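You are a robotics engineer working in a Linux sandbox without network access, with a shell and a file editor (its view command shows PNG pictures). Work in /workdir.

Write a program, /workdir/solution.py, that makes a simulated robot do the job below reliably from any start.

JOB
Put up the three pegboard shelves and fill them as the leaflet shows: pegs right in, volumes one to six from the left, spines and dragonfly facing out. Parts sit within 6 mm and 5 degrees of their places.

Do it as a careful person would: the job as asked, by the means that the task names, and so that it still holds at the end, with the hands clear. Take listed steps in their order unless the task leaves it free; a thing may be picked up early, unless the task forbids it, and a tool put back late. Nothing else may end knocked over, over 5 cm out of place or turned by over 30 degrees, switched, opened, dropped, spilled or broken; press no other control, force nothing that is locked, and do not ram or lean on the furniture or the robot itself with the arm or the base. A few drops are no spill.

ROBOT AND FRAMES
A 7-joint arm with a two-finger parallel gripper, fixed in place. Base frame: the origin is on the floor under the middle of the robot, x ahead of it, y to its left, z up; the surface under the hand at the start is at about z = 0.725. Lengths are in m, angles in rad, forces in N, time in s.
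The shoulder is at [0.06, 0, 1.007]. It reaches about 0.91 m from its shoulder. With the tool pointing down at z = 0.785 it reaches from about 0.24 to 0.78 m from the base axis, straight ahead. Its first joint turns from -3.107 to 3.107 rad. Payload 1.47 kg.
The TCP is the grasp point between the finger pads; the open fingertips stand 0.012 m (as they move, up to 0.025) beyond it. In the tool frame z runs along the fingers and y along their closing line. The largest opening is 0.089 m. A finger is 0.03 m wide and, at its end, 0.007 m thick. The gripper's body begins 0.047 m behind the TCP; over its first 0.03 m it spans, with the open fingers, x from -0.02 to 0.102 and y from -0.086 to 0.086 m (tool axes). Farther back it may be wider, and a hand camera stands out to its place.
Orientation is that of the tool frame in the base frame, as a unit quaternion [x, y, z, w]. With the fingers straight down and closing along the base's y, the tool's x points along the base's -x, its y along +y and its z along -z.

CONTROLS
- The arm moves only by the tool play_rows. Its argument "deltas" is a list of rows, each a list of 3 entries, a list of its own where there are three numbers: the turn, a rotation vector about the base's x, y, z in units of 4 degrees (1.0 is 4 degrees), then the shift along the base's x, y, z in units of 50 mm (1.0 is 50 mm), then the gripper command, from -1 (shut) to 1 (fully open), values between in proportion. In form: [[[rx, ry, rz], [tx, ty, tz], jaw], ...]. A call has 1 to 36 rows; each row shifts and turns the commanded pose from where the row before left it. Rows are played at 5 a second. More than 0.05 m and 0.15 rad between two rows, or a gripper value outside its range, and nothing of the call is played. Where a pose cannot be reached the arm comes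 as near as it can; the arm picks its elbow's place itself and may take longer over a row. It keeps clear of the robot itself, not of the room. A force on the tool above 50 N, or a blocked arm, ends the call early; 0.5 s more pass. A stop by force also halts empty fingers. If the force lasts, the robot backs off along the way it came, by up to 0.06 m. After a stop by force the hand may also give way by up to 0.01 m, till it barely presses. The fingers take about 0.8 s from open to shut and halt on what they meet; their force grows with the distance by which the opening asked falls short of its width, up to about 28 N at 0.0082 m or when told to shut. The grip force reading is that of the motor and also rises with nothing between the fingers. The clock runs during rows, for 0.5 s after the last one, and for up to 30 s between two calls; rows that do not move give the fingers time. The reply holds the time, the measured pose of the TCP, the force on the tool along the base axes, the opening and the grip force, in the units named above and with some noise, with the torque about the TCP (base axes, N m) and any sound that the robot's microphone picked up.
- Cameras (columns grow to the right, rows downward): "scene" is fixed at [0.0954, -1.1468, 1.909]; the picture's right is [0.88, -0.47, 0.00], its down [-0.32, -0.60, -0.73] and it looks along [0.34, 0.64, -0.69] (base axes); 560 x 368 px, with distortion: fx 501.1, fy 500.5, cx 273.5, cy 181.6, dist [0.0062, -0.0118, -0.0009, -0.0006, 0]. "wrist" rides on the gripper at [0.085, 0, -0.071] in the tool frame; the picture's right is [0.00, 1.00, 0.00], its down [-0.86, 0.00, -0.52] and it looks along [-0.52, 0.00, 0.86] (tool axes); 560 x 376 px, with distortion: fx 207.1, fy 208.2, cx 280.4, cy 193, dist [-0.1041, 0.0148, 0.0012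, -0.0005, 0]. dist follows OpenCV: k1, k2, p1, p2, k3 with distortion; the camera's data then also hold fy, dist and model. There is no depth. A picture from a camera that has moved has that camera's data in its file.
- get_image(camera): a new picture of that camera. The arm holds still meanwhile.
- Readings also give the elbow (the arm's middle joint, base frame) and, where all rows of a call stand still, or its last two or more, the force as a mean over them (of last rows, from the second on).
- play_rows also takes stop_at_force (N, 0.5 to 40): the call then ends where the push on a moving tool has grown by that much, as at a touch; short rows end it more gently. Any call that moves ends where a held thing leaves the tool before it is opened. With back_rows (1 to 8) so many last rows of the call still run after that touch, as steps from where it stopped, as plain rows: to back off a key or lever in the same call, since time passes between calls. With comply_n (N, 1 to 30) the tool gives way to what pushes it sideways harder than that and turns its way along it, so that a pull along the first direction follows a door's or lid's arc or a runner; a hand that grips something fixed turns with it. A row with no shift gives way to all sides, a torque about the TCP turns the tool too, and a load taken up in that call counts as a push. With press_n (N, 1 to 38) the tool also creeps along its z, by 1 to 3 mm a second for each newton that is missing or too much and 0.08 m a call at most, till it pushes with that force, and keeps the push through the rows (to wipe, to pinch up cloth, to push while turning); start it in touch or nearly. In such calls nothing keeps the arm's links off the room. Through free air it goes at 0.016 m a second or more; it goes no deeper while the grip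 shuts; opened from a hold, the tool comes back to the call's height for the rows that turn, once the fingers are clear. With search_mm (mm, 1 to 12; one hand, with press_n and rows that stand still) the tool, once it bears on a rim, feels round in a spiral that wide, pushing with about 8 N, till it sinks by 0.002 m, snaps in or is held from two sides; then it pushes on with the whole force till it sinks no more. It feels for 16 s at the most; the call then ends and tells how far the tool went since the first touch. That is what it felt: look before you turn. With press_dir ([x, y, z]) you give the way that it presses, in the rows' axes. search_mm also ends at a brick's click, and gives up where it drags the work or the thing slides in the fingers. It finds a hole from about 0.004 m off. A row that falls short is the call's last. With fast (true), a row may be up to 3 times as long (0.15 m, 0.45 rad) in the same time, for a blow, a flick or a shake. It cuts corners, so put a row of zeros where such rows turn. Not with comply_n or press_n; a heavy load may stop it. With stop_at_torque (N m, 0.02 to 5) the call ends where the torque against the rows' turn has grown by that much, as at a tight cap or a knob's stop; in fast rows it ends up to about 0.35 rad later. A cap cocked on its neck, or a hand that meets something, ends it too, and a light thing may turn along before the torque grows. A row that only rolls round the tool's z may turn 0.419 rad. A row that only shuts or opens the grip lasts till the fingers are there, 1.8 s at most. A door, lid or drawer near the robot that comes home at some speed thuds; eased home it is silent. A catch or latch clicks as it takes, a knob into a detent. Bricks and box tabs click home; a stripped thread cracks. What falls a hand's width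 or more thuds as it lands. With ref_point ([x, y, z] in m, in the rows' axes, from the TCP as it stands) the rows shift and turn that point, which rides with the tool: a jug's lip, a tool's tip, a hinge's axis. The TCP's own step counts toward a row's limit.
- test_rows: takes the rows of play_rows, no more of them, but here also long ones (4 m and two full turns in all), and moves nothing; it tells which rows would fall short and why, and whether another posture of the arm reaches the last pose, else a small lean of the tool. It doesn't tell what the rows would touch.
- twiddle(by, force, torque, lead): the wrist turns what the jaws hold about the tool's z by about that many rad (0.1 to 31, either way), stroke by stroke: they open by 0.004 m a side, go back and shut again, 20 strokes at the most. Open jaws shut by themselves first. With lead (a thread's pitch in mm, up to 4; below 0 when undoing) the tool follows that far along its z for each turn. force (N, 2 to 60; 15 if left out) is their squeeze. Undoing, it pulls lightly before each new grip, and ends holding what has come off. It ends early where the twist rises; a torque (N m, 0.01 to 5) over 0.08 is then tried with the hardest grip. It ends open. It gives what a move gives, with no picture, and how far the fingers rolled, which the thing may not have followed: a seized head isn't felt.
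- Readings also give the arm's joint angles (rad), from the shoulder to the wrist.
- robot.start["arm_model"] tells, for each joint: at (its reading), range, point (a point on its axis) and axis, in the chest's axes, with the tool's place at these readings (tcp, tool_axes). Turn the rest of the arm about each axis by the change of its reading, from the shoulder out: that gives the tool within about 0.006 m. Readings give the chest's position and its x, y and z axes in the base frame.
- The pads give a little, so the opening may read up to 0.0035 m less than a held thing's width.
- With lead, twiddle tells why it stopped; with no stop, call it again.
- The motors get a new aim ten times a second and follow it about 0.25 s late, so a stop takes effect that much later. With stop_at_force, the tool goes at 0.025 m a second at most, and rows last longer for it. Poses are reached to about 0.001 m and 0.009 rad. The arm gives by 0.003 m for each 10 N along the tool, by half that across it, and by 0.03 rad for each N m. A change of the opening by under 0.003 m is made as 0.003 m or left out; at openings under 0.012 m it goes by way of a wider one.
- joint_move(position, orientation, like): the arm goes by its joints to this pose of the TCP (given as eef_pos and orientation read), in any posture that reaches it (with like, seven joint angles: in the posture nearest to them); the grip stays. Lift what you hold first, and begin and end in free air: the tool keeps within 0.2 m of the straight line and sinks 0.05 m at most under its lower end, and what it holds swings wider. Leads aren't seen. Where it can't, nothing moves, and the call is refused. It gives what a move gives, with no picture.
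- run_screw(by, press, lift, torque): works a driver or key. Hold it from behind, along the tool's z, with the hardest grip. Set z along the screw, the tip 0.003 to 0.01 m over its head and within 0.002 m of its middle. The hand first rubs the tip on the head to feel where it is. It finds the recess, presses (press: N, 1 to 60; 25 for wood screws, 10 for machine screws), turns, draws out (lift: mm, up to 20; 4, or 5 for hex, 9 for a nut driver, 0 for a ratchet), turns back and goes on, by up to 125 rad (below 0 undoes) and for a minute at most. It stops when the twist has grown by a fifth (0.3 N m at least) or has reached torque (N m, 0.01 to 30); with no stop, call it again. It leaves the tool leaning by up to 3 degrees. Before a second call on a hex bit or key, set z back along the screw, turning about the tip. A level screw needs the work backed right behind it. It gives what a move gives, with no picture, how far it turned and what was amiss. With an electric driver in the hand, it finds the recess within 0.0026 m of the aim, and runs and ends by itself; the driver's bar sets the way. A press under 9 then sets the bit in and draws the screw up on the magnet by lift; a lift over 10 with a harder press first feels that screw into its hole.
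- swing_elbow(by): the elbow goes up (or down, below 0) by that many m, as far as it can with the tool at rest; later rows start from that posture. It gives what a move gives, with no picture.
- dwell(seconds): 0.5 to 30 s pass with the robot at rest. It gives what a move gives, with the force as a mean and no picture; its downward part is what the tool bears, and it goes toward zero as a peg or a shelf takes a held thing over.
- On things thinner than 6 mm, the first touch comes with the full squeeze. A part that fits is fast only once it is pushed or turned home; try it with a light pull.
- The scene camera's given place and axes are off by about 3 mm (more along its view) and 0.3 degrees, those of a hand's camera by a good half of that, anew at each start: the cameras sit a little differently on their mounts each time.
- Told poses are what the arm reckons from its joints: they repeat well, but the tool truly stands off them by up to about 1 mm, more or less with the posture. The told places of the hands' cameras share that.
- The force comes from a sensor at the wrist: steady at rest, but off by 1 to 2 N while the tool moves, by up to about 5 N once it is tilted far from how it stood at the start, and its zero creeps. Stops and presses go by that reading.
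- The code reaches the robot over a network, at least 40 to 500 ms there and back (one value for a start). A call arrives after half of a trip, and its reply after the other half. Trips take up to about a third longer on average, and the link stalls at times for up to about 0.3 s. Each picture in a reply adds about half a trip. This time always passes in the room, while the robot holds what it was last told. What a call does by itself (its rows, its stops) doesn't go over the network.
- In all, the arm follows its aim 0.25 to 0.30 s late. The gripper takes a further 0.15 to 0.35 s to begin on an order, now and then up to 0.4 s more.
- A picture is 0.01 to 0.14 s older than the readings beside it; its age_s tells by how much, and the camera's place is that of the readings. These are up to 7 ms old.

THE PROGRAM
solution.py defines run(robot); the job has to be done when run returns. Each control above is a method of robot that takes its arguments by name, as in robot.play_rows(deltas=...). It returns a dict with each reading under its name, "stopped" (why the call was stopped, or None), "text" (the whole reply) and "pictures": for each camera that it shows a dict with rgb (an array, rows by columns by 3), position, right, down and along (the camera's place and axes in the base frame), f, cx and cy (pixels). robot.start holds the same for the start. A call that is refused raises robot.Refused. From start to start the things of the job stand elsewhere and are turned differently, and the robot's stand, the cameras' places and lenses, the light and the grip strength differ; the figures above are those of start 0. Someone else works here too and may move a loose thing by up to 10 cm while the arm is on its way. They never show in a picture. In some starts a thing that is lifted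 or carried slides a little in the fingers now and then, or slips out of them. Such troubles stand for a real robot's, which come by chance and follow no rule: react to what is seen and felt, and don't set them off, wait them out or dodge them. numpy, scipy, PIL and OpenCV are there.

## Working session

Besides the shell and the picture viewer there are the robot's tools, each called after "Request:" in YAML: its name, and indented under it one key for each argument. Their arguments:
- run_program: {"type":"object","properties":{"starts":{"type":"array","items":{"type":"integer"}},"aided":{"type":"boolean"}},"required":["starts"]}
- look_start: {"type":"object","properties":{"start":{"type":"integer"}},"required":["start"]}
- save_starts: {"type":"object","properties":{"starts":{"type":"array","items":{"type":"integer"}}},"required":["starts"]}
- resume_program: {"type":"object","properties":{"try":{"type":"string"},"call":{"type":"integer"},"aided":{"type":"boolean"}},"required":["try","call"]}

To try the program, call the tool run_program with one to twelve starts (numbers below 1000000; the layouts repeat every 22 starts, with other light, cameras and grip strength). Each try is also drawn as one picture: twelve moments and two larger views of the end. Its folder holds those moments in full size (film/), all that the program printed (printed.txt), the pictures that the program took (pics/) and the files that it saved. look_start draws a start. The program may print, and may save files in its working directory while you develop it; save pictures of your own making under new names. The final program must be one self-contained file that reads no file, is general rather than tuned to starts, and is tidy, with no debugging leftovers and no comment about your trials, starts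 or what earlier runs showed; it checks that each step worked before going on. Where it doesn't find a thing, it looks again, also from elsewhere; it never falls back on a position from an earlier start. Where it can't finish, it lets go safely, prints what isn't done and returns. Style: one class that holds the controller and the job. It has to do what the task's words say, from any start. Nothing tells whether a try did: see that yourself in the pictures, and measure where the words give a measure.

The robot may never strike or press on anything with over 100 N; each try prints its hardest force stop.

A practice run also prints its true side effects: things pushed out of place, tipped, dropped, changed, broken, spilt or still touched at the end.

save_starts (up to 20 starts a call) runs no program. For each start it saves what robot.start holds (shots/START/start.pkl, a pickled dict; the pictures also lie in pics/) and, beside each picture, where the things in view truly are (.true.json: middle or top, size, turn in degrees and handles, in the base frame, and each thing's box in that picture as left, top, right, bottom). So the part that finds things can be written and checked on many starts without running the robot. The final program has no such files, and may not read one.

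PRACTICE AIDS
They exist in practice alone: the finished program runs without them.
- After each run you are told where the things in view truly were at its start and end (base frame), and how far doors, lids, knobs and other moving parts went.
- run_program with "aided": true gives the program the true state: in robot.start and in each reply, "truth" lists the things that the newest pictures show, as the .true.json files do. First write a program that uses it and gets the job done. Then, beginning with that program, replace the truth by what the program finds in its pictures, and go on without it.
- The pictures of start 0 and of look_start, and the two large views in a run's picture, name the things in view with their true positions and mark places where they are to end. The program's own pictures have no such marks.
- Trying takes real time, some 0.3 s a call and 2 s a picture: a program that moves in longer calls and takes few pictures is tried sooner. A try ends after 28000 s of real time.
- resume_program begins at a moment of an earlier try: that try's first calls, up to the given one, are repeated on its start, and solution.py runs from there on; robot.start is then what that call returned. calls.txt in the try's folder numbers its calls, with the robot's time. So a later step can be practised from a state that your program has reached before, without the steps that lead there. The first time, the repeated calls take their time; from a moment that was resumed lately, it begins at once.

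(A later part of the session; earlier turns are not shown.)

```bash
cd /workdir && cat src/c_vision.py src/d_search.py
```

```text
    # ---------------------------------------------------------------- pictures

    def view_from(self, picture):
        """A wrist picture with what the edge search needs."""
        told = np.eye(4)
        told[:3] = np.array([picture[key] for key in ('right', 'down', 'along', 'position')]).T
        told[:3, :3] = Rotation.from_matrix(told[:3, :3]).as_matrix()
        light = cv2.GaussianBlur(picture['rgb'].astype(np.float32) + 12, (0, 0), 0.7)
        view = Record(told=told, T=told @ self.mount, level=np.log(light), dist=np.array(picture['dist'], float),
                      focal=np.array([picture['f'], picture['fy']]), centre=np.array([picture['cx'], picture['cy']]),
                      layers=[light] + [cv2.Scharr(light, cv2.CV_32F, dx, 1 - dx, scale=1 / 32) for dx in (1, 0)],
                      colour=cv2.blur(picture['rgb'].astype(np.float32), (3, 3)), tool=self.T)
        view.free = self.free_of_hand(view)
        return view

    def free_of_hand(self, view):
        """The pixels in which the gripper does not show; the fingers do not count while they hold something."""
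        key = round(self.width / 0.002), not self.held
        if key not in self.masks:
            height, width = view.level.shape[:2]
            pixels = np.stack(np.meshgrid(np.arange(0, width, 2.0), np.arange(0, height, 2.0)), -1)
            flat = cv2.undistortPoints((pixels.reshape(-1, 1, 2) - view.centre) / view.focal, np.eye(3), view.dist)
            far = carried(view.T, np.c_[flat[:, 0], np.ones(len(flat))])
            mask = ~hidden(view.T[:3, 3], far, posed(view.tool, hand_boxes(self.width)[6 if self.held else 0:10]))
            mask = cv2.resize(mask.reshape(pixels.shape[:2]).astype(np.uint8), (width, height))
            self.masks[key] = cv2.erode(mask, np.ones((7, 7)), borderValue=0) > 0
        return self.masks[key]

    @staticmethod
    def project(view, points):
        local = (points - view.T[:3, 3]) @ view.T[:3, :3]
        x, y = np.moveaxis(local[..., :2] / np.maximum(local[..., 2:], 1e-4), -1, 0)
        k1, k2, p1, p2, k3 = view.dist
        r2 = np.minimum(x * x + y * y, 4.5)
        gain = 1 + r2 * (k1 + r2 * (k2 + r2 * k3))
        return np.stack([x * gain + 2 * p1 * x * y + p2 * (r2 + 2 * x * x),
                         y * gain + 2 * p2 * x * y + p1 * (r2 + 2 * y * y)], -1) * view.focal + view.centre

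    @staticmethod
    def in_picture(view, pixels):
        height, width = view.free.shape
        return view.free[np.clip(pixels[..., 1], 0, height - 1).astype(int),
                         np.clip(pixels[..., 0], 0, width - 1).astype(int)]

    def seen(self, view, points, screens):
        ok = self.in_picture(view, self.project(view, points))
        if ok.any() and len(screens):
            ok[ok] = ~hidden(view.T[:3, 3], points[ok], screens)
        return ok

    def colour_of(self, points, normal, views, screens):
        """Log colours of surface points, freed of the camera's cast, from all views that show them."""
        found = [np.zeros((0, 3))]
        for view in views:
            ok = self.seen(view, points, screens)
            if normal is not None:
                ok &= unit(view.T[:3, 3] - points) @ normal > 0.2
            u, v = self.project(view, points[ok]).round().astype(int).T
            found.append(np.log(view.colour[v, u] + 5) - self.cast)
        return np.vstack(found)

    # ------------------------------------------------------------- edge models

    def edge_peaks(self, edges, T, view, screens, reach):
        """Looks across each visible edge sample and lists the strongest steps in colour near it."""
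        points = carried(T, edges[:, :3])
        along, n1, n2 = (edges[:, k:k + 3] @ T[:3, :3].T for k in (3, 6, 9))
        sight = unit(view.T[:3, 3] - points)
        f1, f2, smooth = (n1 * sight).sum(1), (n2 * sight).sum(1), edges[:, 12] > 0
        ok = np.where(smooth, f1 * f2 < 0, np.maximum(f1, f2) > 0.08)
        along = np.where(smooth[:, None], unit(np.cross(n1 + n2, sight)), along)
        ok[ok] = self.seen(view, points[ok], screens)
        if not ok.any():
            return None
        points, along, across = points[ok], along[ok], unit(np.cross(along, sight))[ok]
        pixels = self.project(view, points)
        run = self.project(view, points + along * MM) - pixels
        weight = np.minimum(np.linalg.norm(run, axis=1) / 0.6, 1)
        run = unit(run)
        normal = run[:, ::-1] * (1, -1)
        scale = ((self.project(view, points + across * MM) - pixels) * normal).sum(1) / MM
        count = int(min(np.abs(scale).max() * reach + 3, 45) / 0.5)
        steps = np.arange(-count, count + 1) * 0.5
        taps = (pixels[:, None, None] + steps[:, None] * normal[:, None, None]
                + np.array([-2, 0, 2])[:, None, None] * run[:, None, None]).astype(np.float32)
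        light, gx, gy = (cv2.remap(layer, taps.reshape(len(points), -1, 2), None, cv2.INTER_CUBIC)
                         .reshape(len(points), 3, -1, 3).mean(1) for layer in view.layers)
        step, astray = (gx * d[:, :1, None] + gy * d[:, 1:, None] for d in (normal, run))
        strong, light = np.linalg.norm(step, axis=2), np.maximum(light, 6)
        left, middle, right = strong[:, :-2], strong[:, 1:-1], strong[:, 2:]
        value = np.linalg.norm(step / light, axis=2) - np.linalg.norm(astray / light, axis=2)
        value = np.maximum(value[:, 1:-1] - 0.006, 0) * (middle > left) * (middle >= right)
        value *= self.in_picture(view, taps[:, 1, 1:-1])
        place = steps[1:-1] + 0.25 * (left - right) / np.minimum(left + right - 2 * middle, -1e-9)
        best = np.argsort(-value, axis=1)[:, :8]
        value = np.take_along_axis(value, best, 1)
        padding = ((0, 0), (0, 8 - best.shape[1]))
        return Record(index=np.nonzero(ok)[0], points=points, pull=across * scale[:, None], weight=weight,
                      place=np.pad(np.take_along_axis(place, best, 1), padding),
                      value=np.pad(value / (value + 0.03), padding))

    @staticmethod
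    def pixel_rates(peaks, origin):
        """How far each sample moves across its edge for a twist about the origin."""
        return np.c_[peaks.pull, np.cross(peaks.points - origin, peaks.pull)]

    @staticmethod
    def settle(rates, place, value, weight, step, blurs, prior=0.05):
        """Draws the samples to their nearest peaks; gives the step and how firmly it is held."""
        for blur in blurs:
            miss = place - (rates @ step)[:, None]
            pull = value * np.exp(-0.5 * (miss / blur) ** 2)
            total = pull.sum(1)
            trust = weight * total / (total + 0.3)
            firm = rates.T @ (rates * trust[:, None]) + prior * np.eye(len(step))
            step = step + np.linalg.solve(
                firm, rates.T @ (trust * (pull * miss).sum(1) / (total + 1e-9)) - prior * step)
        return step, firm

    def fit(self, edges, T, views, screens, moves, scales=(1.0, 0.25)):
        """Fits an edge model. The rows of moves are the twists that span the search."""
        size = np.linalg.norm(edges[:, :3], axis=1).max()
        result = Record(T=T, score=0.0, count=0.0, spread=np.full(len(moves), np.inf))
        for scale in scales:
            span = moves * scale
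            reach = np.linalg.norm(span[:, :3].sum(0)) + np.linalg.norm(span[:, 3:].sum(0)) * size * 0.7
            sets = [peaks for peaks in (self.edge_peaks(edges, result.T, view, screens, max(reach, 0.003))
                                        for view in views) if peaks]
            if not sets:
                return Record(T=T, score=0.0, count=0.0, spread=result.spread)
            rates = np.vstack([self.pixel_rates(peaks, result.T[:3, 3]) for peaks in sets]) @ span.T
            place, value, weight = (np.concatenate([getattr(peaks, key) for peaks in sets])
                                    for key in ('place', 'value', 'weight'))
            side = {1: 41, 2: 25, 3: 13, 4: 7}.get(len(moves), 3)
            trials = np.array(list(itertools.product(np.linspace(-1, 1, side), repeat=len(moves))), np.float32)
            blur = np.maximum(np.linalg.norm(rates, axis=1) / (side - 1), 0.7)
            some = slice(None, None, len(rates) // 400 + 1)
            bins = np.arange(-48, 48.1, 0.5, dtype=np.float32)
            table = (value[some, :, None] * np.exp(
                -0.5 * ((bins - place[some, :, None]) / blur[some, None, None]) ** 2)).max(1) * weight[some, None]
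            index = np.clip(rates[some].astype(np.float32) @ trials.T * 2 + 96.5, 0, 192).astype(np.int32)
            step = trials[np.take_along_axis(table, index, 1).sum(0).argmax()]
            step, firm = self.settle(rates, place, value, weight, step, [blur[:, None]] * 2 + [0.8] * 4)
            miss = place - (rates @ step)[:, None]
            score = (value * np.exp(-0.5 * (miss / 0.8) ** 2)).max(1) @ weight / (weight.sum() + 10)
            result = Record(T=twisted(result.T, step @ span), score=score, count=weight.sum(),
                            spread=np.sqrt(np.diag(np.linalg.inv(firm))) * scale)
        return result

    @staticmethod
    def flat_moves(reach, angle):
        """The twists of a thing that stands on a level surface."""
        return np.diag([reach, reach, 0, 0, 0, angle])[[0, 1, 5] if angle else [0, 1]]

    # ---------------------------------------------------------------- pegboard

    def find_pegboard(self, view):
        """A first guess of the pegboard's pose from the pattern of its dark holes, or None."""
        grey = view.level.mean(2)
        spots = cv2.GaussianBlur(grey, (0, 0), 7) - cv2.GaussianBlur(grey, (0, 0), 2)
        spots = np.clip(spots, -0.05, 0.15) * view.free
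        holes = grid_mm([0], HOLE_COLUMNS, HOLE_ROWS)
        places = grid_mm(np.arange(700, 930, 4), np.arange(-300, 300, 4), [TABLE / MM])
        best, found = 0.06, None
        for yaw in np.arange(-10, 10.1, 1.0) * DEG:
            pixels = self.project(view, places[:, None] + carried(turn(EZ * yaw), holes)).astype(np.float32)
            score = cv2.remap(spots, pixels, None, cv2.INTER_LINEAR).mean(1)
            if score.max() > best:
                best, found = score.max(), shift(places[score.argmax()]) @ turn(EZ * yaw)
        return found

    def calibrate(self, T, views):
        """Fits the pegboard's pose and the camera's seat on the hand together to the holes."""
        T = self.fit(PEGBOARD_EDGES, T, views, [], self.flat_moves(0.006, 1.5 * DEG)).T
        own = np.diag([0.01, 0.01, 0.002, 0, 0, 0.03])[[0, 1, 2, 5]]
        seat = np.diag([0.0015] * 3 + [0.003] * 3)
        start, step = T, np.zeros(10)
        for blurs in ([2.0, 1.5, 1.2], [1.2, 1.0], [0.8] * 3):
            rates, sets = [], []
            for view in views:
                peaks = self.edge_peaks(PEGBOARD_EDGES, T, view, [], 0.005)
                if peaks:
                    axes = np.kron(np.eye(2), view.T[:3, :3])
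                    rates.append(np.c_[self.pixel_rates(peaks, T[:3, 3]) @ own.T,
                                       -self.pixel_rates(peaks, view.T[:3, 3]) @ axes @ seat])
                    sets.append(peaks)
            rates = np.vstack(rates)
            place, value, weight = (np.concatenate([getattr(peaks, key) for peaks in sets])
                                    for key in ('place', 'value', 'weight'))
            step, _ = self.settle(rates, place + (rates @ step)[:, None], value, weight, step, blurs, prior=6.0)
            T = twisted(start, step[:4] @ own)
            self.mount = twisted(np.eye(4), step[4:] @ seat)
            for view in views:
                view.T = view.told @ self.mount
        between = carried(T, grid_mm([0], HOLE_COLUMNS[1:] - 40, HOLE_ROWS[1:] + 30))
        grey = np.median(self.colour_of(between, -T[:3, 0], views, []), axis=0)
        self.cast = self.cast + grey - grey.mean()
        return T
    # -------------------------------------------------------- looking for parts

    def plane_views(self, views, area, z, screens, from_z):
        """Each view's picture laid on a level plane, with a weight that is zero where screens show."""
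        (x0, y0), (x1, y1) = area
        xs, ys = np.arange(x0, x1, CELL), np.arange(y0, y1, CELL)
        plane = np.stack(np.broadcast_arrays(xs, ys[:, None], z), -1).astype(np.float32)
        outlines = [corners(box) for box in screens]
        for view in views:
            eye = view.T[:3, 3]
            if eye[2] < z + 0.05:
                continue
            pixels = self.project(view, plane).astype(np.float32)
            free = self.in_picture(view, pixels).astype(np.uint8)
            for points in outlines:
                if points[:, 2].max() > from_z and points[:, 2].min() < eye[2] - 0.03:
                    drop = eye[2] - np.clip(points[:, 2:], from_z, eye[2] - 0.03)
                    shadow = (eye[:2] + (points[:, :2] - eye[:2]) * (eye[2] - z) / drop - (x0, y0)) / CELL
                    cv2.fillConvexPoly(free, cv2.convexHull(shadow.round().astype(np.int32)), 0)
            steep = (eye[2] - z) ** 2 / ((plane - eye) ** 2).sum(2)
            weight = cv2.erode(free, np.ones((3, 3))) * np.clip(steep * 2 - 0.4, 0, 1)
            yield cv2.remap(view.level, pixels, None, cv2.INTER_LINEAR), weight.astype(np.float32)

    @staticmethod
    def summits(score, apart, count):
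        """The cells of the highest local maxima."""
        top = (score >= cv2.dilate(score, np.ones((apart, apart)))) & (score > 0.01)
        cells = np.argwhere(top)
        return cells[np.argsort(-score[top])[:count]]

    def rectangle_spots(self, views, area, z, size, screens, count):
        """Places (x, y, yaw of the long side) at which the views agree on a level rectangle."""
        second = fourth = 0j
        total = 0.7
        for level, weight in self.plane_views(views, area, z, screens, z + 0.004):
            gx, gy = (cv2.Scharr(level, cv2.CV_32F, dx, 1 - dx, scale=1 / 32) for dx in (1, 0))
            double = (gx * gx - gy * gy).sum(2) + 2j * (gx * gy).sum(2)
            strength = np.sqrt(np.abs(double))
            double /= strength ** 2 + 1e-9
            weight_here = weight * strength / (strength + 0.04)
            second, fourth = second + weight_here * double, fourth + weight_here * double ** 2
            total = total + weight
        if np.isscalar(total):
            return []
        pad = int(np.hypot(*size) / CELL / 2) + 2
        second, fourth = (np.pad(sums / total, pad).astype(np.complex64) for sums in (second, fourth))
        rows, columns = total.shape
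        yaws = np.arange(0, np.pi, min(5 * DEG, 0.009 / size[0]))
        best, best_yaw = np.zeros(total.shape, np.float32), np.zeros(total.shape)
        for yaw in yaws:
            long = np.array([np.cos(yaw), np.sin(yaw)])
            short = np.array([-long[1], long[0]])
            common, signed = 0.6 * (fourth * np.exp(-4j * yaw)).real, (second * np.exp(-2j * yaw)).real
            score = 0
            for response, along, out, taps, share in ((common - signed, long * size[0], short * size[1], 10, 0.3),
                                                      (common + signed, short * size[1], long * size[0], 3, 0.2)):
                response = cv2.GaussianBlur(response.astype(np.float32), (0, 0), 0.8)
                for side in (-0.5, 0.5):
                    cells = (((np.arange(taps)[:, None] + 0.5) / taps - 0.5) * along + side * out) / CELL + pad
                    mean = sum(response[j:j + rows, i:i + columns] for i, j in cells.round().astype(int)) / taps
                    score = score + share * np.sqrt(np.maximum(mean, 0))
            best_yaw[score > best] = yaw
            best = np.maximum(best, score)
        return [(area[0][0] + i * CELL, area[0][1] + j * CELL, best_yaw[j, i])
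                for j, i in self.summits(best, 11, count)]

    def blob_spots(self, views, area, screens, count):
        """Places at which all views show something darker than the surface round it, or of another tint."""
        found, total = 0.0, 0.3
        for level, weight in self.plane_views(views, area, TABLE + 0.035, screens, 0.0):
            shown = (weight > 0).astype(np.float32)
            odd = level - cv2.blur(level * shown[..., None], (61, 61)) / (cv2.blur(shown, (61, 61))[..., None] + 1e-6)
            tint = np.linalg.norm(odd[..., ::2] - odd[..., 1:2], axis=2)
            found = found + weight * np.clip(tint / 0.15 + np.maximum(-odd.mean(2), 0) / 0.5 - 0.3, 0, 1)
            total = total + weight
        if np.isscalar(total):
            return []
        score = cv2.GaussianBlur(((found / total) ** 2).astype(np.float32), (0, 0), 5)
        return [(area[0][0] + i * CELL, area[0][1] + j * CELL, 0.0) for j, i in self.summits(score, 15, count)]

    def looks_of(self, kind, T, views, screens):
        """The colour of each of a kind's marked patches; not a number where one is out of sight."""
        looks = {}
        for name, (points, normal) in KINDS[kind].patches.items():
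            found = self.colour_of(carried(T, points), None if normal is None else T[:3, :3] @ normal, views, screens)
            looks[name] = np.median(found, axis=0) if len(found) > 2 else np.full(3, np.nan)
        return looks

    def likeness(self, kind, looks):
        """How well the colours suit the kind, from 0 to 1."""
        def above(value, limit):
            return 0.8 if np.isnan(value) else float(np.clip(1 + (value - limit) / 0.15, 0, 1))

        red, green, blue = looks['body']
        if kind == 'book':
            return above(0.25 - (red - blue), 0) * above(0.15 - abs(red - green), 0)
        if kind == 'vase':
            return above(blue - red, 0.12) * above(0.25 - (blue - green), 0) * above(0.45 - (green - red), 0)
        if kind == 'plant':
            return above(looks['leaves'][1] - looks['leaves'][2], 0.15) * above(red - blue, 0.2) * above(
                looks['leaves'][1] - looks['leaves'][0], -0.05)
        if kind == 'bookend':
            return above(0.3 - abs(red - blue), 0) * above(0.1 - abs(green - (red + blue) / 2), 0)
        if kind == 'frame':
            return above(red - blue, -0.05) * above(0.22 - (red - green), 0)
        return above(red - blue, 0.15)

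    def candidates(self, kind, spots, views, screens):
        """Fits a kind at each of the spots; the best come first."""
        shape, found = KINDS[kind], []
        for x, y, yaw in spots:
            middle = np.array([x, y, TABLE + shape.height])
            near = sorted((view for view in views if self.in_picture(view, self.project(view, middle))),
                          key=lambda view: np.linalg.norm(view.T[:3, 3] - middle))[:7]
            rests = [shift(x, y, TABLE + shape.height) @ turn(EZ * (yaw + more)) @ shape.rest for more in shape.yaws]
            if self.likeness(kind, self.looks_of(kind, rests[0], near, screens)) < 0.05:
                continue
            fit = max((self.fit(shape.edges, T, near, screens, self.flat_moves(*shape.slack)) for T in rests),
                      key=lambda fit: fit.score)
            fit.kind, fit.views = kind, near
            fit.merit = fit.score * self.likeness(kind, self.looks_of(kind, fit.T, near, screens))
            found.append(fit)
        return sorted(found, key=lambda fit: -fit.merit)

    def search(self, kind, views, area, screens, count):
        """Candidates for a kind standing somewhere in the area."""
        shape = KINDS[kind]
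        if shape.top is None:
            spots = self.blob_spots(views, area, screens, count)
        else:
            spots = self.rectangle_spots(views, area, TABLE + shape.top[0], shape.top[1:], screens, count)
        return self.candidates(kind, spots, views, screens)
```

```bash
cd /workdir && cat src/e_survey.py src/f_plan.py
```

```text
    # ------------------------------------------------------------------ survey

    def look_from(self, eye, tilt, yaw=0.0, roll=0.0):
        """Takes a picture with the camera at a place; None if the arm cannot get there."""
        T = slant(tilt * DEG, yaw * DEG) @ turn(EZ * roll * DEG)
        T[:3, 3] = eye - T[:3, :3] @ CAMERA
        if self.judge(posed(T, self.airborne()), self.world(), 0.015)[0]:
            return None
        try:
            self.go_to_start([T])
        except RuntimeError:
            return None
        return self.look()

    def locate_pegboard(self):
        """Finds the pegboard, which also places the furniture round it."""
        for y in (0.0, -0.12, 0.1):
            view = self.look_from(np.array([0.5, y, 1.2]), 60)
            guess = view and self.find_pegboard(view)
            if guess is not None:
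                break
        else:
            raise RuntimeError('the pegboard was not found')
        bare = self.fixed
        self.fixed = np.concatenate([bare, posed(guess, np.concatenate([FURNITURE, CLUTTER]))])
        views = [view] + [self.look_from(carried(guess, np.array(eye) * MM), *angles) for eye, angles in (
            ((-230, 120, 370), (50, 10, -80)), ((-170, 0, 300), (85, 0, 0)), ((-230, -120, 370), (50, -10, 80)))]
        return bare, guess, [view for view in views if view]

    def survey(self):
        """Finds the pegboard and all parts from a sweep over the table."""
        bare, guess, views = self.locate_pegboard()
        sweep = [(x, y) for k, y in enumerate((-380, -170, 40, 210, 350)) for x in (-450, -290, -110)[::(-1) ** k]]
        views += filter(None, [self.look_from(carried(guess, np.array([x, y, 385]) * MM), 22 + (x > -200) * 6)
                               for x, y in sweep])
        self.board = self.calibrate(guess, views)
        self.board[2, 3] = TABLE
        self.fixed = np.concatenate([bare, posed(self.board, FURNITURE)])
        self.log('pegboard', self.board[:3, 3].round(4), heading(self.board), twist_between(np.eye(4), self.mount).round(4), self.cast)  #D
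        self.things = [self.new_thing(*step) for step in LEAFLET]
        self.find_all(views)

    def new_thing(self, name, kind, place, yaw):
        """A part not yet found. The pegs have play in their holes, so all that they carry sags a little."""
        goal = shift(np.array(place) * MM)
        if kind != 'peg':
            goal = moved(goal, z=goal[0, 3] * SAG - 0.0007) @ turn(-EY * SAG)
        return Record(name=name, kind=kind, shape=KINDS[kind], T=None, placed=False, movable=False, tries=0,
                      setbacks=0, last=shift(0.5), goal=self.board @ goal @ turn(EZ * yaw * DEG))

    def screens(self, *left_out):
        """Everything that hides or confuses a part on the table."""
        return np.concatenate([self.world(*left_out).boxes[1:], posed(self.board, NOT_TABLE)])

    def table_area(self):
        return (self.board[0, 3] - 0.6, self.board[1, 3] - 0.56), (self.board[0, 3] + 0.11, self.board[1, 3] + 0.49)

    def best_fits(self, kind, count, views, area, screens, spots=12):
        """Up to count good candidates that stand in nothing else."""
        found, solid = [], screens[screens[:, 3, :3].min(1) > 0.0045]
        for fit in self.search(kind, views, area, screens, spots):
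            box = posed(fit.T, KINDS[kind].box)
            if len(found) < count and fit.merit > 0.34 and box_gaps(box, solid).min() > -0.012:
                found.append(fit)
                solid = np.concatenate([solid, box])
        return found

    def find_all(self, views):
        for kind in ('book', 'long board', 'short board', 'peg', 'vase', 'plant', 'bookend', 'frame'):
            things = [thing for thing in self.things if thing.kind == kind]
            fits = self.best_fits(kind, len(things), views, self.table_area(), self.screens())
            if kind == 'book':
                things = self.tell_volumes(things, fits)
            elif kind == 'bookend':
                fits.sort(key=lambda fit: -fit.T[0, 0])
            else:
                fits.sort(key=lambda fit: -fit.T[1, 3])
            for thing, fit in zip(things, fits):
                thing.T, thing.movable = fit.T, kind not in ('peg', 'long board', 'short board')
                self.log('found', thing.name, fit.T[:3, 3].round(4), round(heading(fit.T) / DEG, 1), round(fit.merit, 2))  #D
        for thing in self.things:
            if thing.T is not None and not thing.movable:
                self.fixed = np.concatenate([self.fixed, posed(thing.T, HOLDERS[thing.kind])])

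    def tell_volumes(self, books, fits):
        """The volumes that the fits show, told apart by their covers; also turns each fit spine to the front."""
        costs = np.zeros((len(fits), len(books)))
        for row, fit in zip(costs, fits):
            others = np.concatenate([self.screens()] + [posed(other.T, KINDS['book'].box)
                                                        for other in fits if other is not fit])
            if fit.T[0, 0] < 0:
                fit.T = fit.T @ turn(EZ * np.pi)
            looks = self.looks_of('book', fit.T, fit.views, others)
            if looks['spine'].mean() > looks['pages'].mean() + 0.5 and np.std(looks['pages'] - looks['body']) > 0.12:
                fit.T = fit.T @ turn(EZ * np.pi)
            sides = [looks[side] for side in ('left', 'right') if not np.isnan(looks[side][0])] or [looks['spine']]
            miss = np.nan_to_num(np.mean(sides, axis=0) - looks['body']) - (COVERS - np.log([235, 230, 215]))
            row[:] = np.std(miss, axis=1) + 0.1 * np.abs(miss.mean(1) + 0.3)
            self.log('cover', fit.T[:2, 3].round(3), (np.mean(sides, axis=0) - looks['body']).round(2), row.round(2))  #D
        return [books[k] for k in linear_sum_assignment(costs)[1]]
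    # ---------------------------------------------------------------- planning

    def on_board(self, T, x=0.0, y=0.0, z=0.0):
        """The pose shifted along the pegboard's axes."""
        return moved(T, self.board[:3, :3] @ (x, y, z))

    def stretch(self, T):
        """How far the wrist is from the shoulder."""
        return np.linalg.norm(carried(T, -WRIST * EZ) - self.points[1])

    @staticmethod
    def foot(thing, T):
        """The point under a thing's middle at the height of its lowest edge."""
        return np.r_[T[:2, 3], T[2, 3] + (thing.shape.edges[:, :3] @ T[2, :3]).min()]

    def shelved(self, thing, T):
        """Whether a thing at T is up at the pegboard, and not on the table."""
        return self.foot(thing, T)[2] > TABLE + 0.06 and carried(inverse(self.board), T[:3, 3])[0] > -0.125

    def ways(self, thing, T, at, slanted=False):
        """The tool's ways to its pose at a thing at T, with the thing and without it; each is far, near and at."""
        def path(*offsets):
            return [self.on_board(at, *offset) for offset in offsets] + [at]

        if not self.shelved(thing, T):
            back, foot = -at[:3, 2], self.foot(thing, T)
            high = moved(raised(shift(foot + 0.06 * EZ), TABLE + 0.165), unit(back * (1, 1, 0)) * 0.12 * slanted)
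            for lean in np.arange(0, 37, 6) * DEG:
                far = high @ turn(np.cross(unit(foot - self.points[1]), EZ) * lean) @ shift(-foot) @ at
                if self.stretch(far) < EASY_REACH:
                    break
            away = back + 0.3 * EZ if slanted else EZ
            return ([far, moved(at, unit(away) * 0.05), at],
                    [far, moved(at, unit(away - at[:3, 1] * (away @ at[:3, 1])) * 0.065), at])
        if thing.kind == 'peg':
            return (path((-0.14, 0, max(0.0, CRUISE - at[2, 3])), (-0.056, 0, 0)),
                    path((-0.09, 0, 0.06), (-0.045, 0, 0.03)))
        if thing.kind.endswith('board'):
            over = max(0.03, 0.98 - at[2, 3])
            return path((-0.13, 0, over), (-0.02, 0, 0.025)), path((-0.1, 0, over / 2), (-0.07, 0, 0))
        side = -0.007 * (thing.kind == 'book')
        return path((-0.12, side, 0.06), (0, side, 0.025)), path((-0.11, 0, 0.077), (-0.055, 0, 0.038))

    @staticmethod
    def squared(T, pick):
        """Where a thing at T will stand once the fingers have shut on it."""
        at = T @ pick.flip @ pick.hold.T
        pad, ahead = shift(carried(at, PAD * EZ)), np.cross(at[:3, 1], EZ)
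        tip = turn(ahead * np.sign(ahead @ T[:3, 3]) * pick.twist[1])
        return pad @ turn(EZ * pick.twist[0]) @ tip @ inverse(pad) @ T @ pick.flip

    def pick_ways(self, thing, pick):
        T = self.squared(thing.T, pick)
        return self.ways(thing, T, T @ pick.hold.T, pick.slanted)

    def picks(self, thing, final):
        """The ways to take a thing that are within reach, not yet checked for room."""
        count, found = SYMMETRY.get(thing.kind, 1), []
        floor = self.foot(thing, thing.T)[2] if self.shelved(thing, thing.T) and thing.kind != 'peg' else TABLE
        twists = [np.zeros(2)] + [np.multiply(twist, way * DEG) for twist in TWISTS.get(thing.kind, ())
                                  for way in (1, -1) if thing.T[2, 2] > 0.99]
        for hold, k in itertools.product(grasps(thing.kind, final), range(count)):
            flip = turn(EZ * 2 * np.pi * k / count)
            at, cost = thing.T @ flip @ hold.T, hold.cost
            level = abs(at[2, 1]) < 0.5
            sunk = floor + 0.003 - (at[2, 3] + 0.024 * at[2, 2] - 0.0155 * abs(at[2, 0])) if level else 0
            if at[2, 2] > 0.1 or sunk > (0.012 if final else 0.016) or self.stretch(at) > FULL_REACH + 0.04:
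                continue
            if sunk > 0:
                hold = Record(T=inverse(thing.T @ flip) @ moved(at, z=sunk), width=hold.width)
            if not final:
                cost += 0.8 * (1 + at[2, 2]) * level + 10 * np.linalg.norm(carried(at, PAD * EZ)[:2] - thing.T[:2, 3])
            found += [Record(hold=hold, flip=flip, twist=twist, width=hold.width + 0.05 * np.linalg.norm(twist),
                             cost=cost + 50 * max(sunk, 0) + np.abs(twist) @ (7, 20) + twist.any(), blockers=set(),
                             checks=[self.check_grasp, self.check_pick, self.check_arm]) for twist in twists]
        return found

    def load_clash(self, thing, path, hold, world):
        load = posed(inverse(hold.T), thing.shape.box)
        need = np.minimum(self.leeway(posed(path[2], load), world, 0.0), -0.002)
        return self.judge(posed(self.swept(path[:2]), load), world, need)[0]

    def check_grasp(self, thing, pick, world):
        at = self.squared(thing.T, pick) @ pick.hold.T
        pick.blockers = {None} if self.stretch(at) > FULL_REACH else self.hand_clash(
            [at], min(pick.width + ROOMS[-1], OPENING), world)[0]

    def check_pick(self, thing, pick, world):
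        """Gives a pick the path and the opening that meet the least."""
        rated = []
        for pick.slanted, room in itertools.product((False, True), ROOMS):
            loaded, empty = self.pick_ways(thing, pick)
            if abs((empty[1] - empty[2])[:3, 3] @ empty[2][:3, 2]) < 0.01:
                continue
            opening = min(pick.width + room, OPENING)
            touched, near = self.hand_clash(empty, opening, world)
            touched |= self.hand_clash(loaded, pick.hold.width, world)[0] | self.load_clash(thing, loaded, pick.hold, world)
            rated.append(Record(cost=pick.cost + 0.5 * near + 0.5 * pick.slanted + 150 * (ROOMS[0] - room),
                                blockers=touched, slanted=pick.slanted, opening=opening, path=empty + loaded[1::-1]))
            if not touched:
                break
        vars(pick).update(vars(min(rated, key=self.price, default=Record(blockers={None}))))

    @staticmethod
    def release_width(thing, hold):
        return min(hold.width + (0.022 if thing.kind.endswith('board') else 0.013), OPENING)

    def check_place(self, thing, place, world):
        """Gives a place its path, and finds what stands in that."""
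        at = place.T @ place.hold.T
        if at[2, 2] > 0.1 or self.stretch(at) > FULL_REACH:
            place.blockers = {None}
            return
        loaded, empty = self.ways(thing, place.T, at)
        place.path = loaded + empty[1::-1]
        touched, near = self.hand_clash(place.path, self.release_width(thing, place.hold), world)
        place.blockers = touched | self.load_clash(thing, loaded, place.hold, world)
        place.cost += 0.5 * near
        if place.blockers and place.spare:
            place.blockers = {None}

    def check_arm(self, thing, option, world):
        """Adds what the arm makes of an option's path."""
        touched, cost, option.q = (self.postures(option.path, world) or [({None}, 0.0, None)])[0]
        option.blockers = option.blockers | touched
        option.cost += 0.5 * cost

    def check_carry(self, thing, plan, world):
        """Joins a plan's pick and place by a route on which rows can carry the thing, or at a fee by joint moves."""
        hold, rated = plan.pick.hold, [Record(path=plan.pick.path, q=plan.pick.q, blockers=set(), cost=9.0)]
        boxes = np.concatenate([hand_boxes(hold.width), posed(inverse(hold.T), thing.shape.box)])
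        for route in itertools.islice(self.routes(plan.pick.path[-1], plan.place.path[0], boxes, world), 3):
            path = plan.pick.path + route + plan.place.path
            for touched, cost, q in self.postures(path, world)[:1]:
                rated.append(Record(path=path, q=q, blockers=touched, cost=0.5 * cost))
            if self.price(rated[-1]) < 1.2:
                break
        vars(plan).update(vars(min(rated, key=self.price)))

    def check_onward(self, thing, plan, world):
        """Rules out a plan after which the thing could not be taken straight to its place."""
        target = plan.targets[0]
        if not hasattr(target, 'serves'):
            here, thing.T = thing.T, target.T
            onward = self.plan_final(thing)
            thing.T, target.serves = here, bool(onward) and not onward.pick.blockers
        if not target.serves:
            plan.blockers = {None}

    @staticmethod
    def price(*options, guess=0.9):
        """The options' costs, with a guess for the checks still to come and a fee for each thing in the way."""
        blockers = set().union(*(option.blockers for option in options))
        if None in blockers:
            return np.inf
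        return 10 * len(blockers) + sum(option.cost + guess * len(getattr(option, 'checks', ())) for option in options)

    def cheapest(self, thing, picks, targets, checks=()):
        """The best plan from one of the picks to one of the targets.

        Each is checked only as far as is needed, and the longer that takes, the more those count that are nearly checked.
        """
        world, places, queue, order, effort = self.world(thing), {}, [], itertools.count(), 0

        def price(plan):
            return self.price(plan, plan.pick, plan.place, guess=0.9 * (1 + effort // 50))

        def enter(plan):
            if price(plan) < np.inf:
                heapq.heappush(queue, (price(plan), next(order), plan))

        def propose(pick, targets):
            while targets:
                place = places.setdefault((id(pick.hold), len(targets)), Record(
                    **vars(targets[0]), hold=pick.hold, blockers=set(), checks=[self.check_place, self.check_arm]))
                if None not in place.blockers:
                    return enter(Record(pick=pick, place=place, targets=targets, fresh=True, cost=0.0, blockers=set(),
                                        checks=[self.check_carry, *checks]))
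                targets = targets[1:]

        for pick in picks:
            propose(pick, targets)
        while queue and effort < 400:
            known, _, plan = heapq.heappop(queue)
            part = max(plan.pick, plan.place, key=lambda option: len(option.checks))
            part = part if part.checks else plan
            if price(plan) < known + 1e-6:
                if not part.checks:
                    plan.blockers = plan.blockers | plan.pick.blockers | plan.place.blockers
                    plan.cost = known
                    return plan
                effort += (part is plan) * 3 + (len(part.checks) == 1)
                part.checks.pop(0)(thing, part, world)
            if plan.fresh and (len(plan.pick.checks) < 2 or None in plan.place.blockers):
                plan.fresh = False
                propose(plan.pick, plan.targets[1:])
            enter(plan)
        return None

    def final_targets(self, thing):
        """A thing's place, and the spots from which it can be pushed there."""
        return [Record(T=self.on_board(thing.goal, x * MM) @ shift(y=y * MM), cost=cost, spare=False)
                for x, y, cost in ((0, 0, 0), *STANDOFFS.get(thing.kind, ()))]

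    def plan_final(self, thing):
        return self.cheapest(thing, self.picks(thing, True), self.final_targets(thing))

    def room_for(self, *options):
        """The boxes that the hand and the arm sweep on the options' paths."""
        swept = []
        for option in options:
            swept += [posed(self.swept(option.path, 0.04), hand_boxes(0.05)),
                      self.arm_boxes(self.follow(option.q[None], option.path)[0][0, ::2])]
        return np.concatenate([boxes.reshape(-1, 4, 4) for boxes in swept])

    def free_spots(self, thing, stance, yaws, keep_free=(), count=30):
        """Targets on the table, away from the work and from other things, with the stance turned to the robot."""
        others, found, kept = self.world(thing).boxes[1:], [], []
        height = -self.foot(thing, stance)[2]
        for x, y in itertools.product(np.arange(-560, -170, 30), np.arange(-800, 380, 30)):
            spot = carried(self.board, np.array([x, y, 0]) * MM) + height * EZ
            away = spot[:2] - self.points[0, :2]
            for yaw, fee in yaws.items() if 0.27 < np.linalg.norm(away) < 0.8 else ():
                T = shift(spot) @ turn(EZ * (np.arctan2(away[1], away[0]) + yaw * DEG)) @ stance
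                box = posed(moved(T, z=0.001), thing.shape.box)
                room = box_gaps(box, others, 0.07).min()
                if (room > 0.035 and corners(box[0])[:, 0].min() > self.board[0, 3] + TABLE_EDGE + 0.02
                        and all(box_gaps(box, boxes).min() > 0.015 for boxes in keep_free)):
                    found.append(Record(T=T, yaw=yaw, spare=True, cost=fee + 50 * (0.07 - room) + 2 * (y > -400)
                                        + 6 * abs(np.linalg.norm(away) - 0.6)))
        for spot in sorted(found, key=lambda spot: spot.cost):
            near = [other for other in kept if other.yaw == spot.yaw]
            if len(near) < count and all(np.linalg.norm((spot.T - other.T)[:2, 3]) > 0.055 for other in near):
                kept.append(spot)
        return kept

    def plan_aside(self, thing, for_regrip=False, keep_free=()):
        """A plan to stand a thing on a free spot; for a regrip, on one from which it can go to its place."""
        stance = turn(EZ * (heading(thing.goal) - heading(self.board))) @ thing.shape.rest
        yaws = (0, 30, -30, 60, -60, 90) if thing.kind.endswith('board') else (0,)
        spots = self.free_spots(thing, stance, {yaw: abs(yaw) / 90 for yaw in yaws}, keep_free)
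        return self.cheapest(thing, self.picks(thing, False), spots, [self.check_onward] * for_regrip)

    def plan_push(self, thing, T, way):
        """A path on which the shut fingertips push a thing, low down, along one of the pegboard's axes to T."""
        world, half, along = self.world(thing), thing.shape.half, self.board[:3, :3] @ way
        travel = max(0.0, (T[:3, 3] - thing.T[:3, 3]) @ along)
        height = 0.0 if half[2] < 0.02 else (0.02 if way[0] else 0.016) - half[2]
        point = T[:3, 3] - along * (half @ np.abs(way)) + T[:3, 2] * height
        if thing.kind == 'book':
            point -= self.board[:3, 1] * 0.003 * way[0]
        options = []
        for tilt, yaw, roll in itertools.product((57, 48, 67), way[1] * np.array([25, 15, 40]) if way[1] else (0,),
                                                 (0,) if thing.kind == 'peg' else (90, -90)):
            at = slant(tilt * DEG, heading(self.board) + yaw * DEG) @ turn(EZ * roll * DEG)
            tips = corners(boxes_mm((-15.5, 15.5, -7.5, 7.5, 25, 25))[0]) @ at[:3, :3].T
            at[:3, 3] = point - tips[tips @ along > (tips @ along).max() - 0.002].mean(0)
            near = moved(at, -along * (travel + 0.012))
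            path = [moved(near @ shift(z=-0.11), z=0.02), near, at]
            touched, cost = self.hand_clash(path[:2] + [moved(at, -along * 0.007)], 0.0, world)
            options.append(Record(path=path, blockers=touched, cost=0.3 * cost + abs(tilt - 57) / 20))
            if None not in touched:
                self.check_arm(thing, options[-1], world)
                if self.price(options[-1]) < 1.5:
                    break
        return min(options, key=self.price)
```

```bash
cd /workdir && cat src/g_check.py src/h_handle.py
```

```text
    # ----------------------------------------------------------- checks by eye

    @staticmethod
    def lose(thing, T):
        """Notes that a thing has to be looked for, and near which pose."""
        thing.T, thing.last, thing.placed, thing.movable = None, T, False, False

    def refit(self, thing, views, reach=0.008, angle=5 * DEG, T=None):
        """Fits a thing anew on its support, near where it is thought to be."""
        T = thing.T if T is None else T
        is_round = SYMMETRY.get(thing.kind, 1) > 2 and T[2, 2] > 0.99
        fit = self.fit(thing.shape.edges, T, views, self.world(thing).boxes[1:],
                       self.flat_moves(reach, 0 if is_round else angle))
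        self.log('refit', thing.name, len(views), reach, (twist_between(T, fit.T) * ([1000] * 3 + [57.3] * 3)).round(1), round(fit.score, 2), round(fit.count), fit.spread.round(2), self.truly(fit.T, thing))  #D
        return fit

    def confirm(self, thing, views):
        """Refits a thing; false if the newest view does not show it at about that pose."""
        fit = self.refit(thing, views, 0.011)
        close, wide = (self.refit(thing, views[-1:], *span, fit.T) for span in ((0.002, DEG), (0.022, 12 * DEG)))
        if close.score < min(0.22, 0.004 * close.count) or wide.score > close.score + 0.15:
            return False
        thing.T = fit.T
        return True

    def views_of(self, point, distance, sides, bearing=None):
        """Pictures of a point from each side (degrees round it and from above), or as near to that as the arm gets."""
        bearing, views = np.arctan2(point[1], point[0]) if bearing is None else bearing, []
        for side, slope in sides:
            for share, lower, more in ((1, 0, 0), (1, 15, 0.03), (0.5, 0, 0.05), (0.5, 25, 0.08)):
                yaw = bearing + side * share * DEG
                eye = point - slant((slope + lower) * DEG, yaw)[:3, 2] * (distance + more)
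                view = self.look_from(eye, slope + lower + 20, yaw / DEG)
                if view:
                    views.append(view)
                    break
        return views

    def misplacement(self, thing):
        """The shift and turn of a thing from its place, along the pegboard's axes."""
        return (twist_between(thing.goal, thing.T).reshape(2, 3) @ self.board[:3, :3]).ravel()

    def fault(self, thing):
        """How much of the tolerance a thing's misplacement uses up."""
        miss = self.misplacement(thing)
        return max(np.linalg.norm(miss[:3]) / 0.006, np.linalg.norm(miss[3:]) / (5 * DEG))

    def inspect(self, thing):
        """Measures a thing at the pegboard from two sides, and notes whether it is in its place."""
        middle = thing.T[:3, 3]
        views = self.views_of(middle, 0.2 + 0.3 * thing.shape.half.max(), ((-18, 30), (18, 30)), heading(self.board))
        if views and not self.confirm(thing, views):
            self.lose(thing, thing.T)
            raise RuntimeError(f'the {thing.name} does not stand where it was left')
        thing.placed = self.fault(thing) < min(0.55 + 0.1 * thing.tries, 0.95)
        self.log('INSPECT', thing.name, (self.misplacement(thing) * ([1000] * 3 + [57.3] * 3)).round(1), thing.placed, self.truly(thing.goal, thing))  #D

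    def fingers(self):
        return posed(self.T, hand_boxes(self.width + 0.003)[:6])

    def learn_grip(self):
        """Finds where the thing just gripped sits along the pads, and notes the edges that it shows there."""
        thing, closing, self.held_edges = self.held, self.T[:3, 1], None
        if thing.kind == 'plant':
            return
        views, edges, T = [self.look()], thing.shape.edges, self.T @ thing.grip
        ends = edges[np.abs(edges[:, 3:6] @ T[:3, :3].T @ closing) > 0.7]
        level = np.r_[unit(np.cross(closing, EZ)), 0, 0, 0][None]
        close, wide = (self.fit(ends, T, views, self.fingers(), level * reach) for reach in (0.002, 0.012))
        if wide.score > max(0.3, close.score + 0.08):
            T = wide.T
        elif close.score > 0.2:
            T = close.T
        self.log('learn', thing.name, (twist_between(self.T @ thing.grip, T)[:3] * 1000).round(1), round(close.score, 2), round(wide.score, 2), self.truly(T, thing))  #D
        thing.grip, self.held_down = inverse(self.T) @ T, -self.T[2, :3]
        peaks = self.edge_peaks(edges, T, views[0], self.fingers(), 0.003)
        if peaks:
            value = peaks.value * np.exp(-0.5 * (peaks.place / 1.8) ** 2)
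            place = np.take_along_axis(peaks.place, value.argmax(1)[:, None], 1)
            edges = edges.copy()
            edges[peaks.index, :3] += (peaks.pull * place / (peaks.pull ** 2).sum(1, keepdims=True)) @ T[:3, :3]
            self.held_edges = np.delete(edges, peaks.index[value.max(1) < 0.15], 0)

    def follow_grip(self):
        """Looks whether the held thing has slid down or swung between the pads, and corrects its grip."""
        if self.held_edges is None:
            return
        thing, views = self.held, [self.look()]
        T, closing, pad = self.T @ thing.grip, self.T[:3, 1], carried(self.T, PAD * EZ)
        down, self.held_down = self.T[:3, :3] @ unit((self.held_down - self.T[2, :3]) * (1, 0, 1)), -self.T[2, :3]

        def fit_from(slide, swing, scale):
            seed = shift(pad + down * slide) @ turn(closing * swing * DEG) @ shift(-pad) @ T
            moves = np.array([np.r_[down * 0.007, 0, 0, 0], np.r_[np.cross(down, closing) * (0.001 + 0.15 * slide), 0, 0, 0],
                              np.r_[np.cross(closing, seed[:3, 3] - pad), closing] * 7 * DEG])
            fit = self.fit(self.held_edges, seed, views, self.fingers(), moves * scale)
            change = twist_between(T, fit.T)
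            slid = carried(fit.T @ inverse(T), pad) - pad
            odd = np.linalg.norm(slid - down * max(slid @ down, 0)) - 0.2 * np.linalg.norm(slid)
            fit.merit = fit.score - np.linalg.norm(slid) - 0.1 * np.linalg.norm(change[3:]) - 100 * max(odd - 0.001, 0)
            return fit

        still = fit_from(0, 0, 0.08)
        swings = (0, -12, 12, -25, 25) + ((-38, 38, -51, 51, -64, 64) if still.score < 0.35 else ())
        best = max((fit_from(slide, swing, 1) for slide in (0.004, 0.016, 0.028) for swing in swings),
                   key=lambda fit: fit.merit)
        if best.merit > still.merit + 0.05:
            thing.grip = inverse(self.T) @ best.T
        self.log('SLID' if best.merit > still.merit + 0.05 else 'grip', thing.name, round(still.score, 2), round(best.score, 2), (twist_between(T, best.T) * ([1000] * 3 + [57.3] * 3)).round(), self.truly(self.T @ thing.grip, thing))  #D
    # ---------------------------------------------------------------- handling

    def depth(self, A, B):
        """How far pose B lies beyond pose A toward the pegboard."""
        return (B[:3, 3] - A[:3, 3]) @ self.board[:3, 0]

    def check_load(self):
        """Raises if what was held has left the fingers."""
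        thing = self.held
        if thing and (self.width < self.held_width - 0.006 or 'left the tool' in (self.stopped or '')):
            self.play([self.row()] * 6)
            self.held_width = self.width
            if self.width < 0.006:
                self.held = None
                self.lose(thing, self.T @ thing.grip)
                raise RuntimeError(f'the {thing.name} slipped out of the fingers')

    def carry(self, *path, **options):
        arrived, reason = self.move(*path, **options), self.stopped
        self.check_load()
        if not arrived:
            raise RuntimeError(f'a move was {reason}')

    def feel(self, goal, force, step):
        """Moves toward a pose until the tool meets something; tells whether it did."""
        touched = not self.move(goal, step=step, stop_at_force=force)
        self.check_load()
        return touched

    def sight_pick(self, thing, pick):
        """Goes down to just before a pick, with a look at the thing from afar and from near."""
        views = []
        for _ in range(2):
            views.append(self.look())
            if not self.confirm(thing, views):
                self.move(pick.path[0])
                self.lose(thing, thing.T)
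                raise RuntimeError(f'the {thing.name} is not where it was')
            self.arrive(self.pick_ways(thing, pick)[1][1])
        if thing.kind.endswith('board') and abs(thing.T[2, 2]) < 0.5:
            fits = [self.refit(thing, views, 0.002, DEG, thing.T @ turn(EX * angle)) for angle in (0, np.pi)]
            if fits[1].score > fits[0].score + 0.02:
                thing.T = fits[1].T
                self.move(pick.path[0])
                raise RuntimeError(f'the grooves of the {thing.name} are on its other face')

    def pick_up(self, thing, plan):
        pick = plan.pick
        self.go_to_start(plan.path, thing)
        self.set_jaws(pick.opening)
        self.sight_pick(thing, pick)
        loaded, (far, near, at) = self.pick_ways(thing, pick)
        if not self.feel(at, 8, 0.005) and self.arrive(at):
            self.set_jaws(0)
            self.play([self.row()] * 2)
        if self.jaw > -1 or abs(self.width - pick.hold.width + 0.001) > 0.005:
            self.set_jaws(pick.opening)
            self.move(near, far)
            self.lose(thing, thing.T)
            raise RuntimeError(f'the fingers did not get hold of the {thing.name}')
        thing.grip, thing.last = inverse(pick.hold.T), self.squared(thing.T, pick)
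        thing.grip[[0, 2], 3] = (inverse(self.T) @ at @ thing.grip)[[0, 2], 3]
        self.held, self.held_width, thing.placed, thing.movable = thing, self.width, False, True
        self.learn_grip()
        self.carry(loaded[1], step=0.012)
        self.carry(loaded[0])

    def lower(self, at):
        """Lowers the load until it stands. How far a plant has slid down is not seen, so it may stand early."""
        above = moved(at, z=0.006)
        if self.feel(above, 7, 0.003):
            return self.T[2, 3] - at[2, 3] < (0.03 if self.held_edges is None else 0.012)
        self.arrive(above)
        return self.feel(moved(at, z=-0.012), 5, 0.001)

    def seat_peg(self, at):
        """Feeds the held peg into its hole, feeling round the hole's place where it meets the rim."""
        for y, z in PECKS:
            self.arrive(self.on_board(at, -0.042, y, z - 0.001))
            self.feel(self.on_board(self.T, x=0.016), 6, 0.002)
            self.log('peck', y, z, 36 + 1000 * self.depth(at, self.T))  #D
            if self.depth(at, self.T) > -0.029:
                self.feel(self.on_board(self.T, x=self.depth(self.T, at) + 0.002), 14, 0.003)
                self.log('peg depth', 36 + 1000 * self.depth(at, self.T))  #D
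                return True
            self.move(self.on_board(self.T, x=-0.006))
        return False

    def lay_board(self, at):
        """Lays the held board on its pegs and slides it back to the pegboard."""
        laid = self.lower(self.on_board(at, x=-0.005))
        if laid:
            self.feel(self.on_board(self.T, x=0.011), 7, 0.001)
        return laid

    def choose_place(self, thing, targets):
        """The first of the targets to which rows can take the thing as it now sits in the fingers."""
        hold, world = Record(T=inverse(thing.grip), width=self.width), self.world()
        for target in targets:
            place = Record(**vars(target), hold=hold)
            self.check_place(thing, place, world)
            if not place.blockers and any(self.rows_cost(route + place.path, world) < 7 for route in itertools.islice(
                    self.routes(self.T, place.path[0], self.airborne(), world), 3)):
                return place
        raise RuntimeError(f'the {thing.name} cannot be put there as it is held')

    def put_down(self, thing, place, targets):
        """Takes the held thing to a place, or to another of the targets if it slides on the way, and lets it go."""
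        for stage in range(3):
            self.follow_grip()
            slid = np.linalg.norm(twist_between(inverse(place.hold.T), thing.grip) * (1, 1, 1, 0.06, 0.06, 0.06)) > 0.005
            if slid:
                if stage == 2:
                    self.carry(place.path[0])
                place = self.choose_place(thing, targets)
            (far, near, at), empty = self.ways(thing, place.T, place.T @ inverse(thing.grip))
            if stage == 0 or slid:
                self.go_to_start([far, near, at] + empty[1::-1])
            if stage == 1 or (stage == 2 and slid):
                self.carry(near, step=0.02)
        seat = {'peg': self.seat_peg, 'short board': self.lay_board, 'long board': self.lay_board}
        if not (self.lower if place.spare else seat.get(thing.kind, self.lower))(at):
            self.carry(near, far, step=0.02)
            raise RuntimeError(f'the {thing.name} did not come to rest as it should')
        miss = twist_between(place.T, self.T @ thing.grip)
        self.log('released off', (miss * ([1000] * 3 + [57.3] * 3)).round(1))  #D
        thing.T, thing.movable, self.held = twisted(place.T, miss * (1, 1, 0, 0, 0, 1)), place.spare, None
        self.set_jaws(self.release_width(thing, place.hold))
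        self.carry(*empty[1::-1], step=0.02)
        if place.spare and not self.confirm(thing, [self.look()]):
            self.lose(thing, thing.T)
            raise RuntimeError(f'the {thing.name} does not stand where it was left')

    def push(self, thing, T, way):
        """Pushes a thing along one of the pegboard's axes to a pose; false if the fingertips cannot get at it."""
        push = self.plan_push(thing, T, way)
        if push.blockers and None not in push.blockers:
            self.clear_way([push])
            push = self.plan_push(thing, T, way)
        if push.blockers:
            return False
        far, near, at = push.path
        along = self.board[:3, :3] @ way
        self.set_jaws(0)
        self.go_to_start(push.path)
        self.arrive(near)
        touched = self.feel(moved(at, along * 0.012 * (thing.kind == 'peg')), 12, 0.003)
        short = (at - self.T)[:3, 3] @ along
        self.log('pushed', thing.name, (twist_between(at, self.T) * ([1000] * 3 + [57.3] * 3)).round(1))  #D
        thing.T = moved(thing.T, along * ((T - thing.T)[:3, 3] @ along - max(short, 0)))
        self.carry(moved(self.T, -along * 0.015), far)
        if thing.kind == 'peg':
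            thing.placed = touched and short < 0.004
            if not touched:
                self.lose(thing, thing.T)
                raise RuntimeError(f'the {thing.name} is not in its hole')
        return True
```

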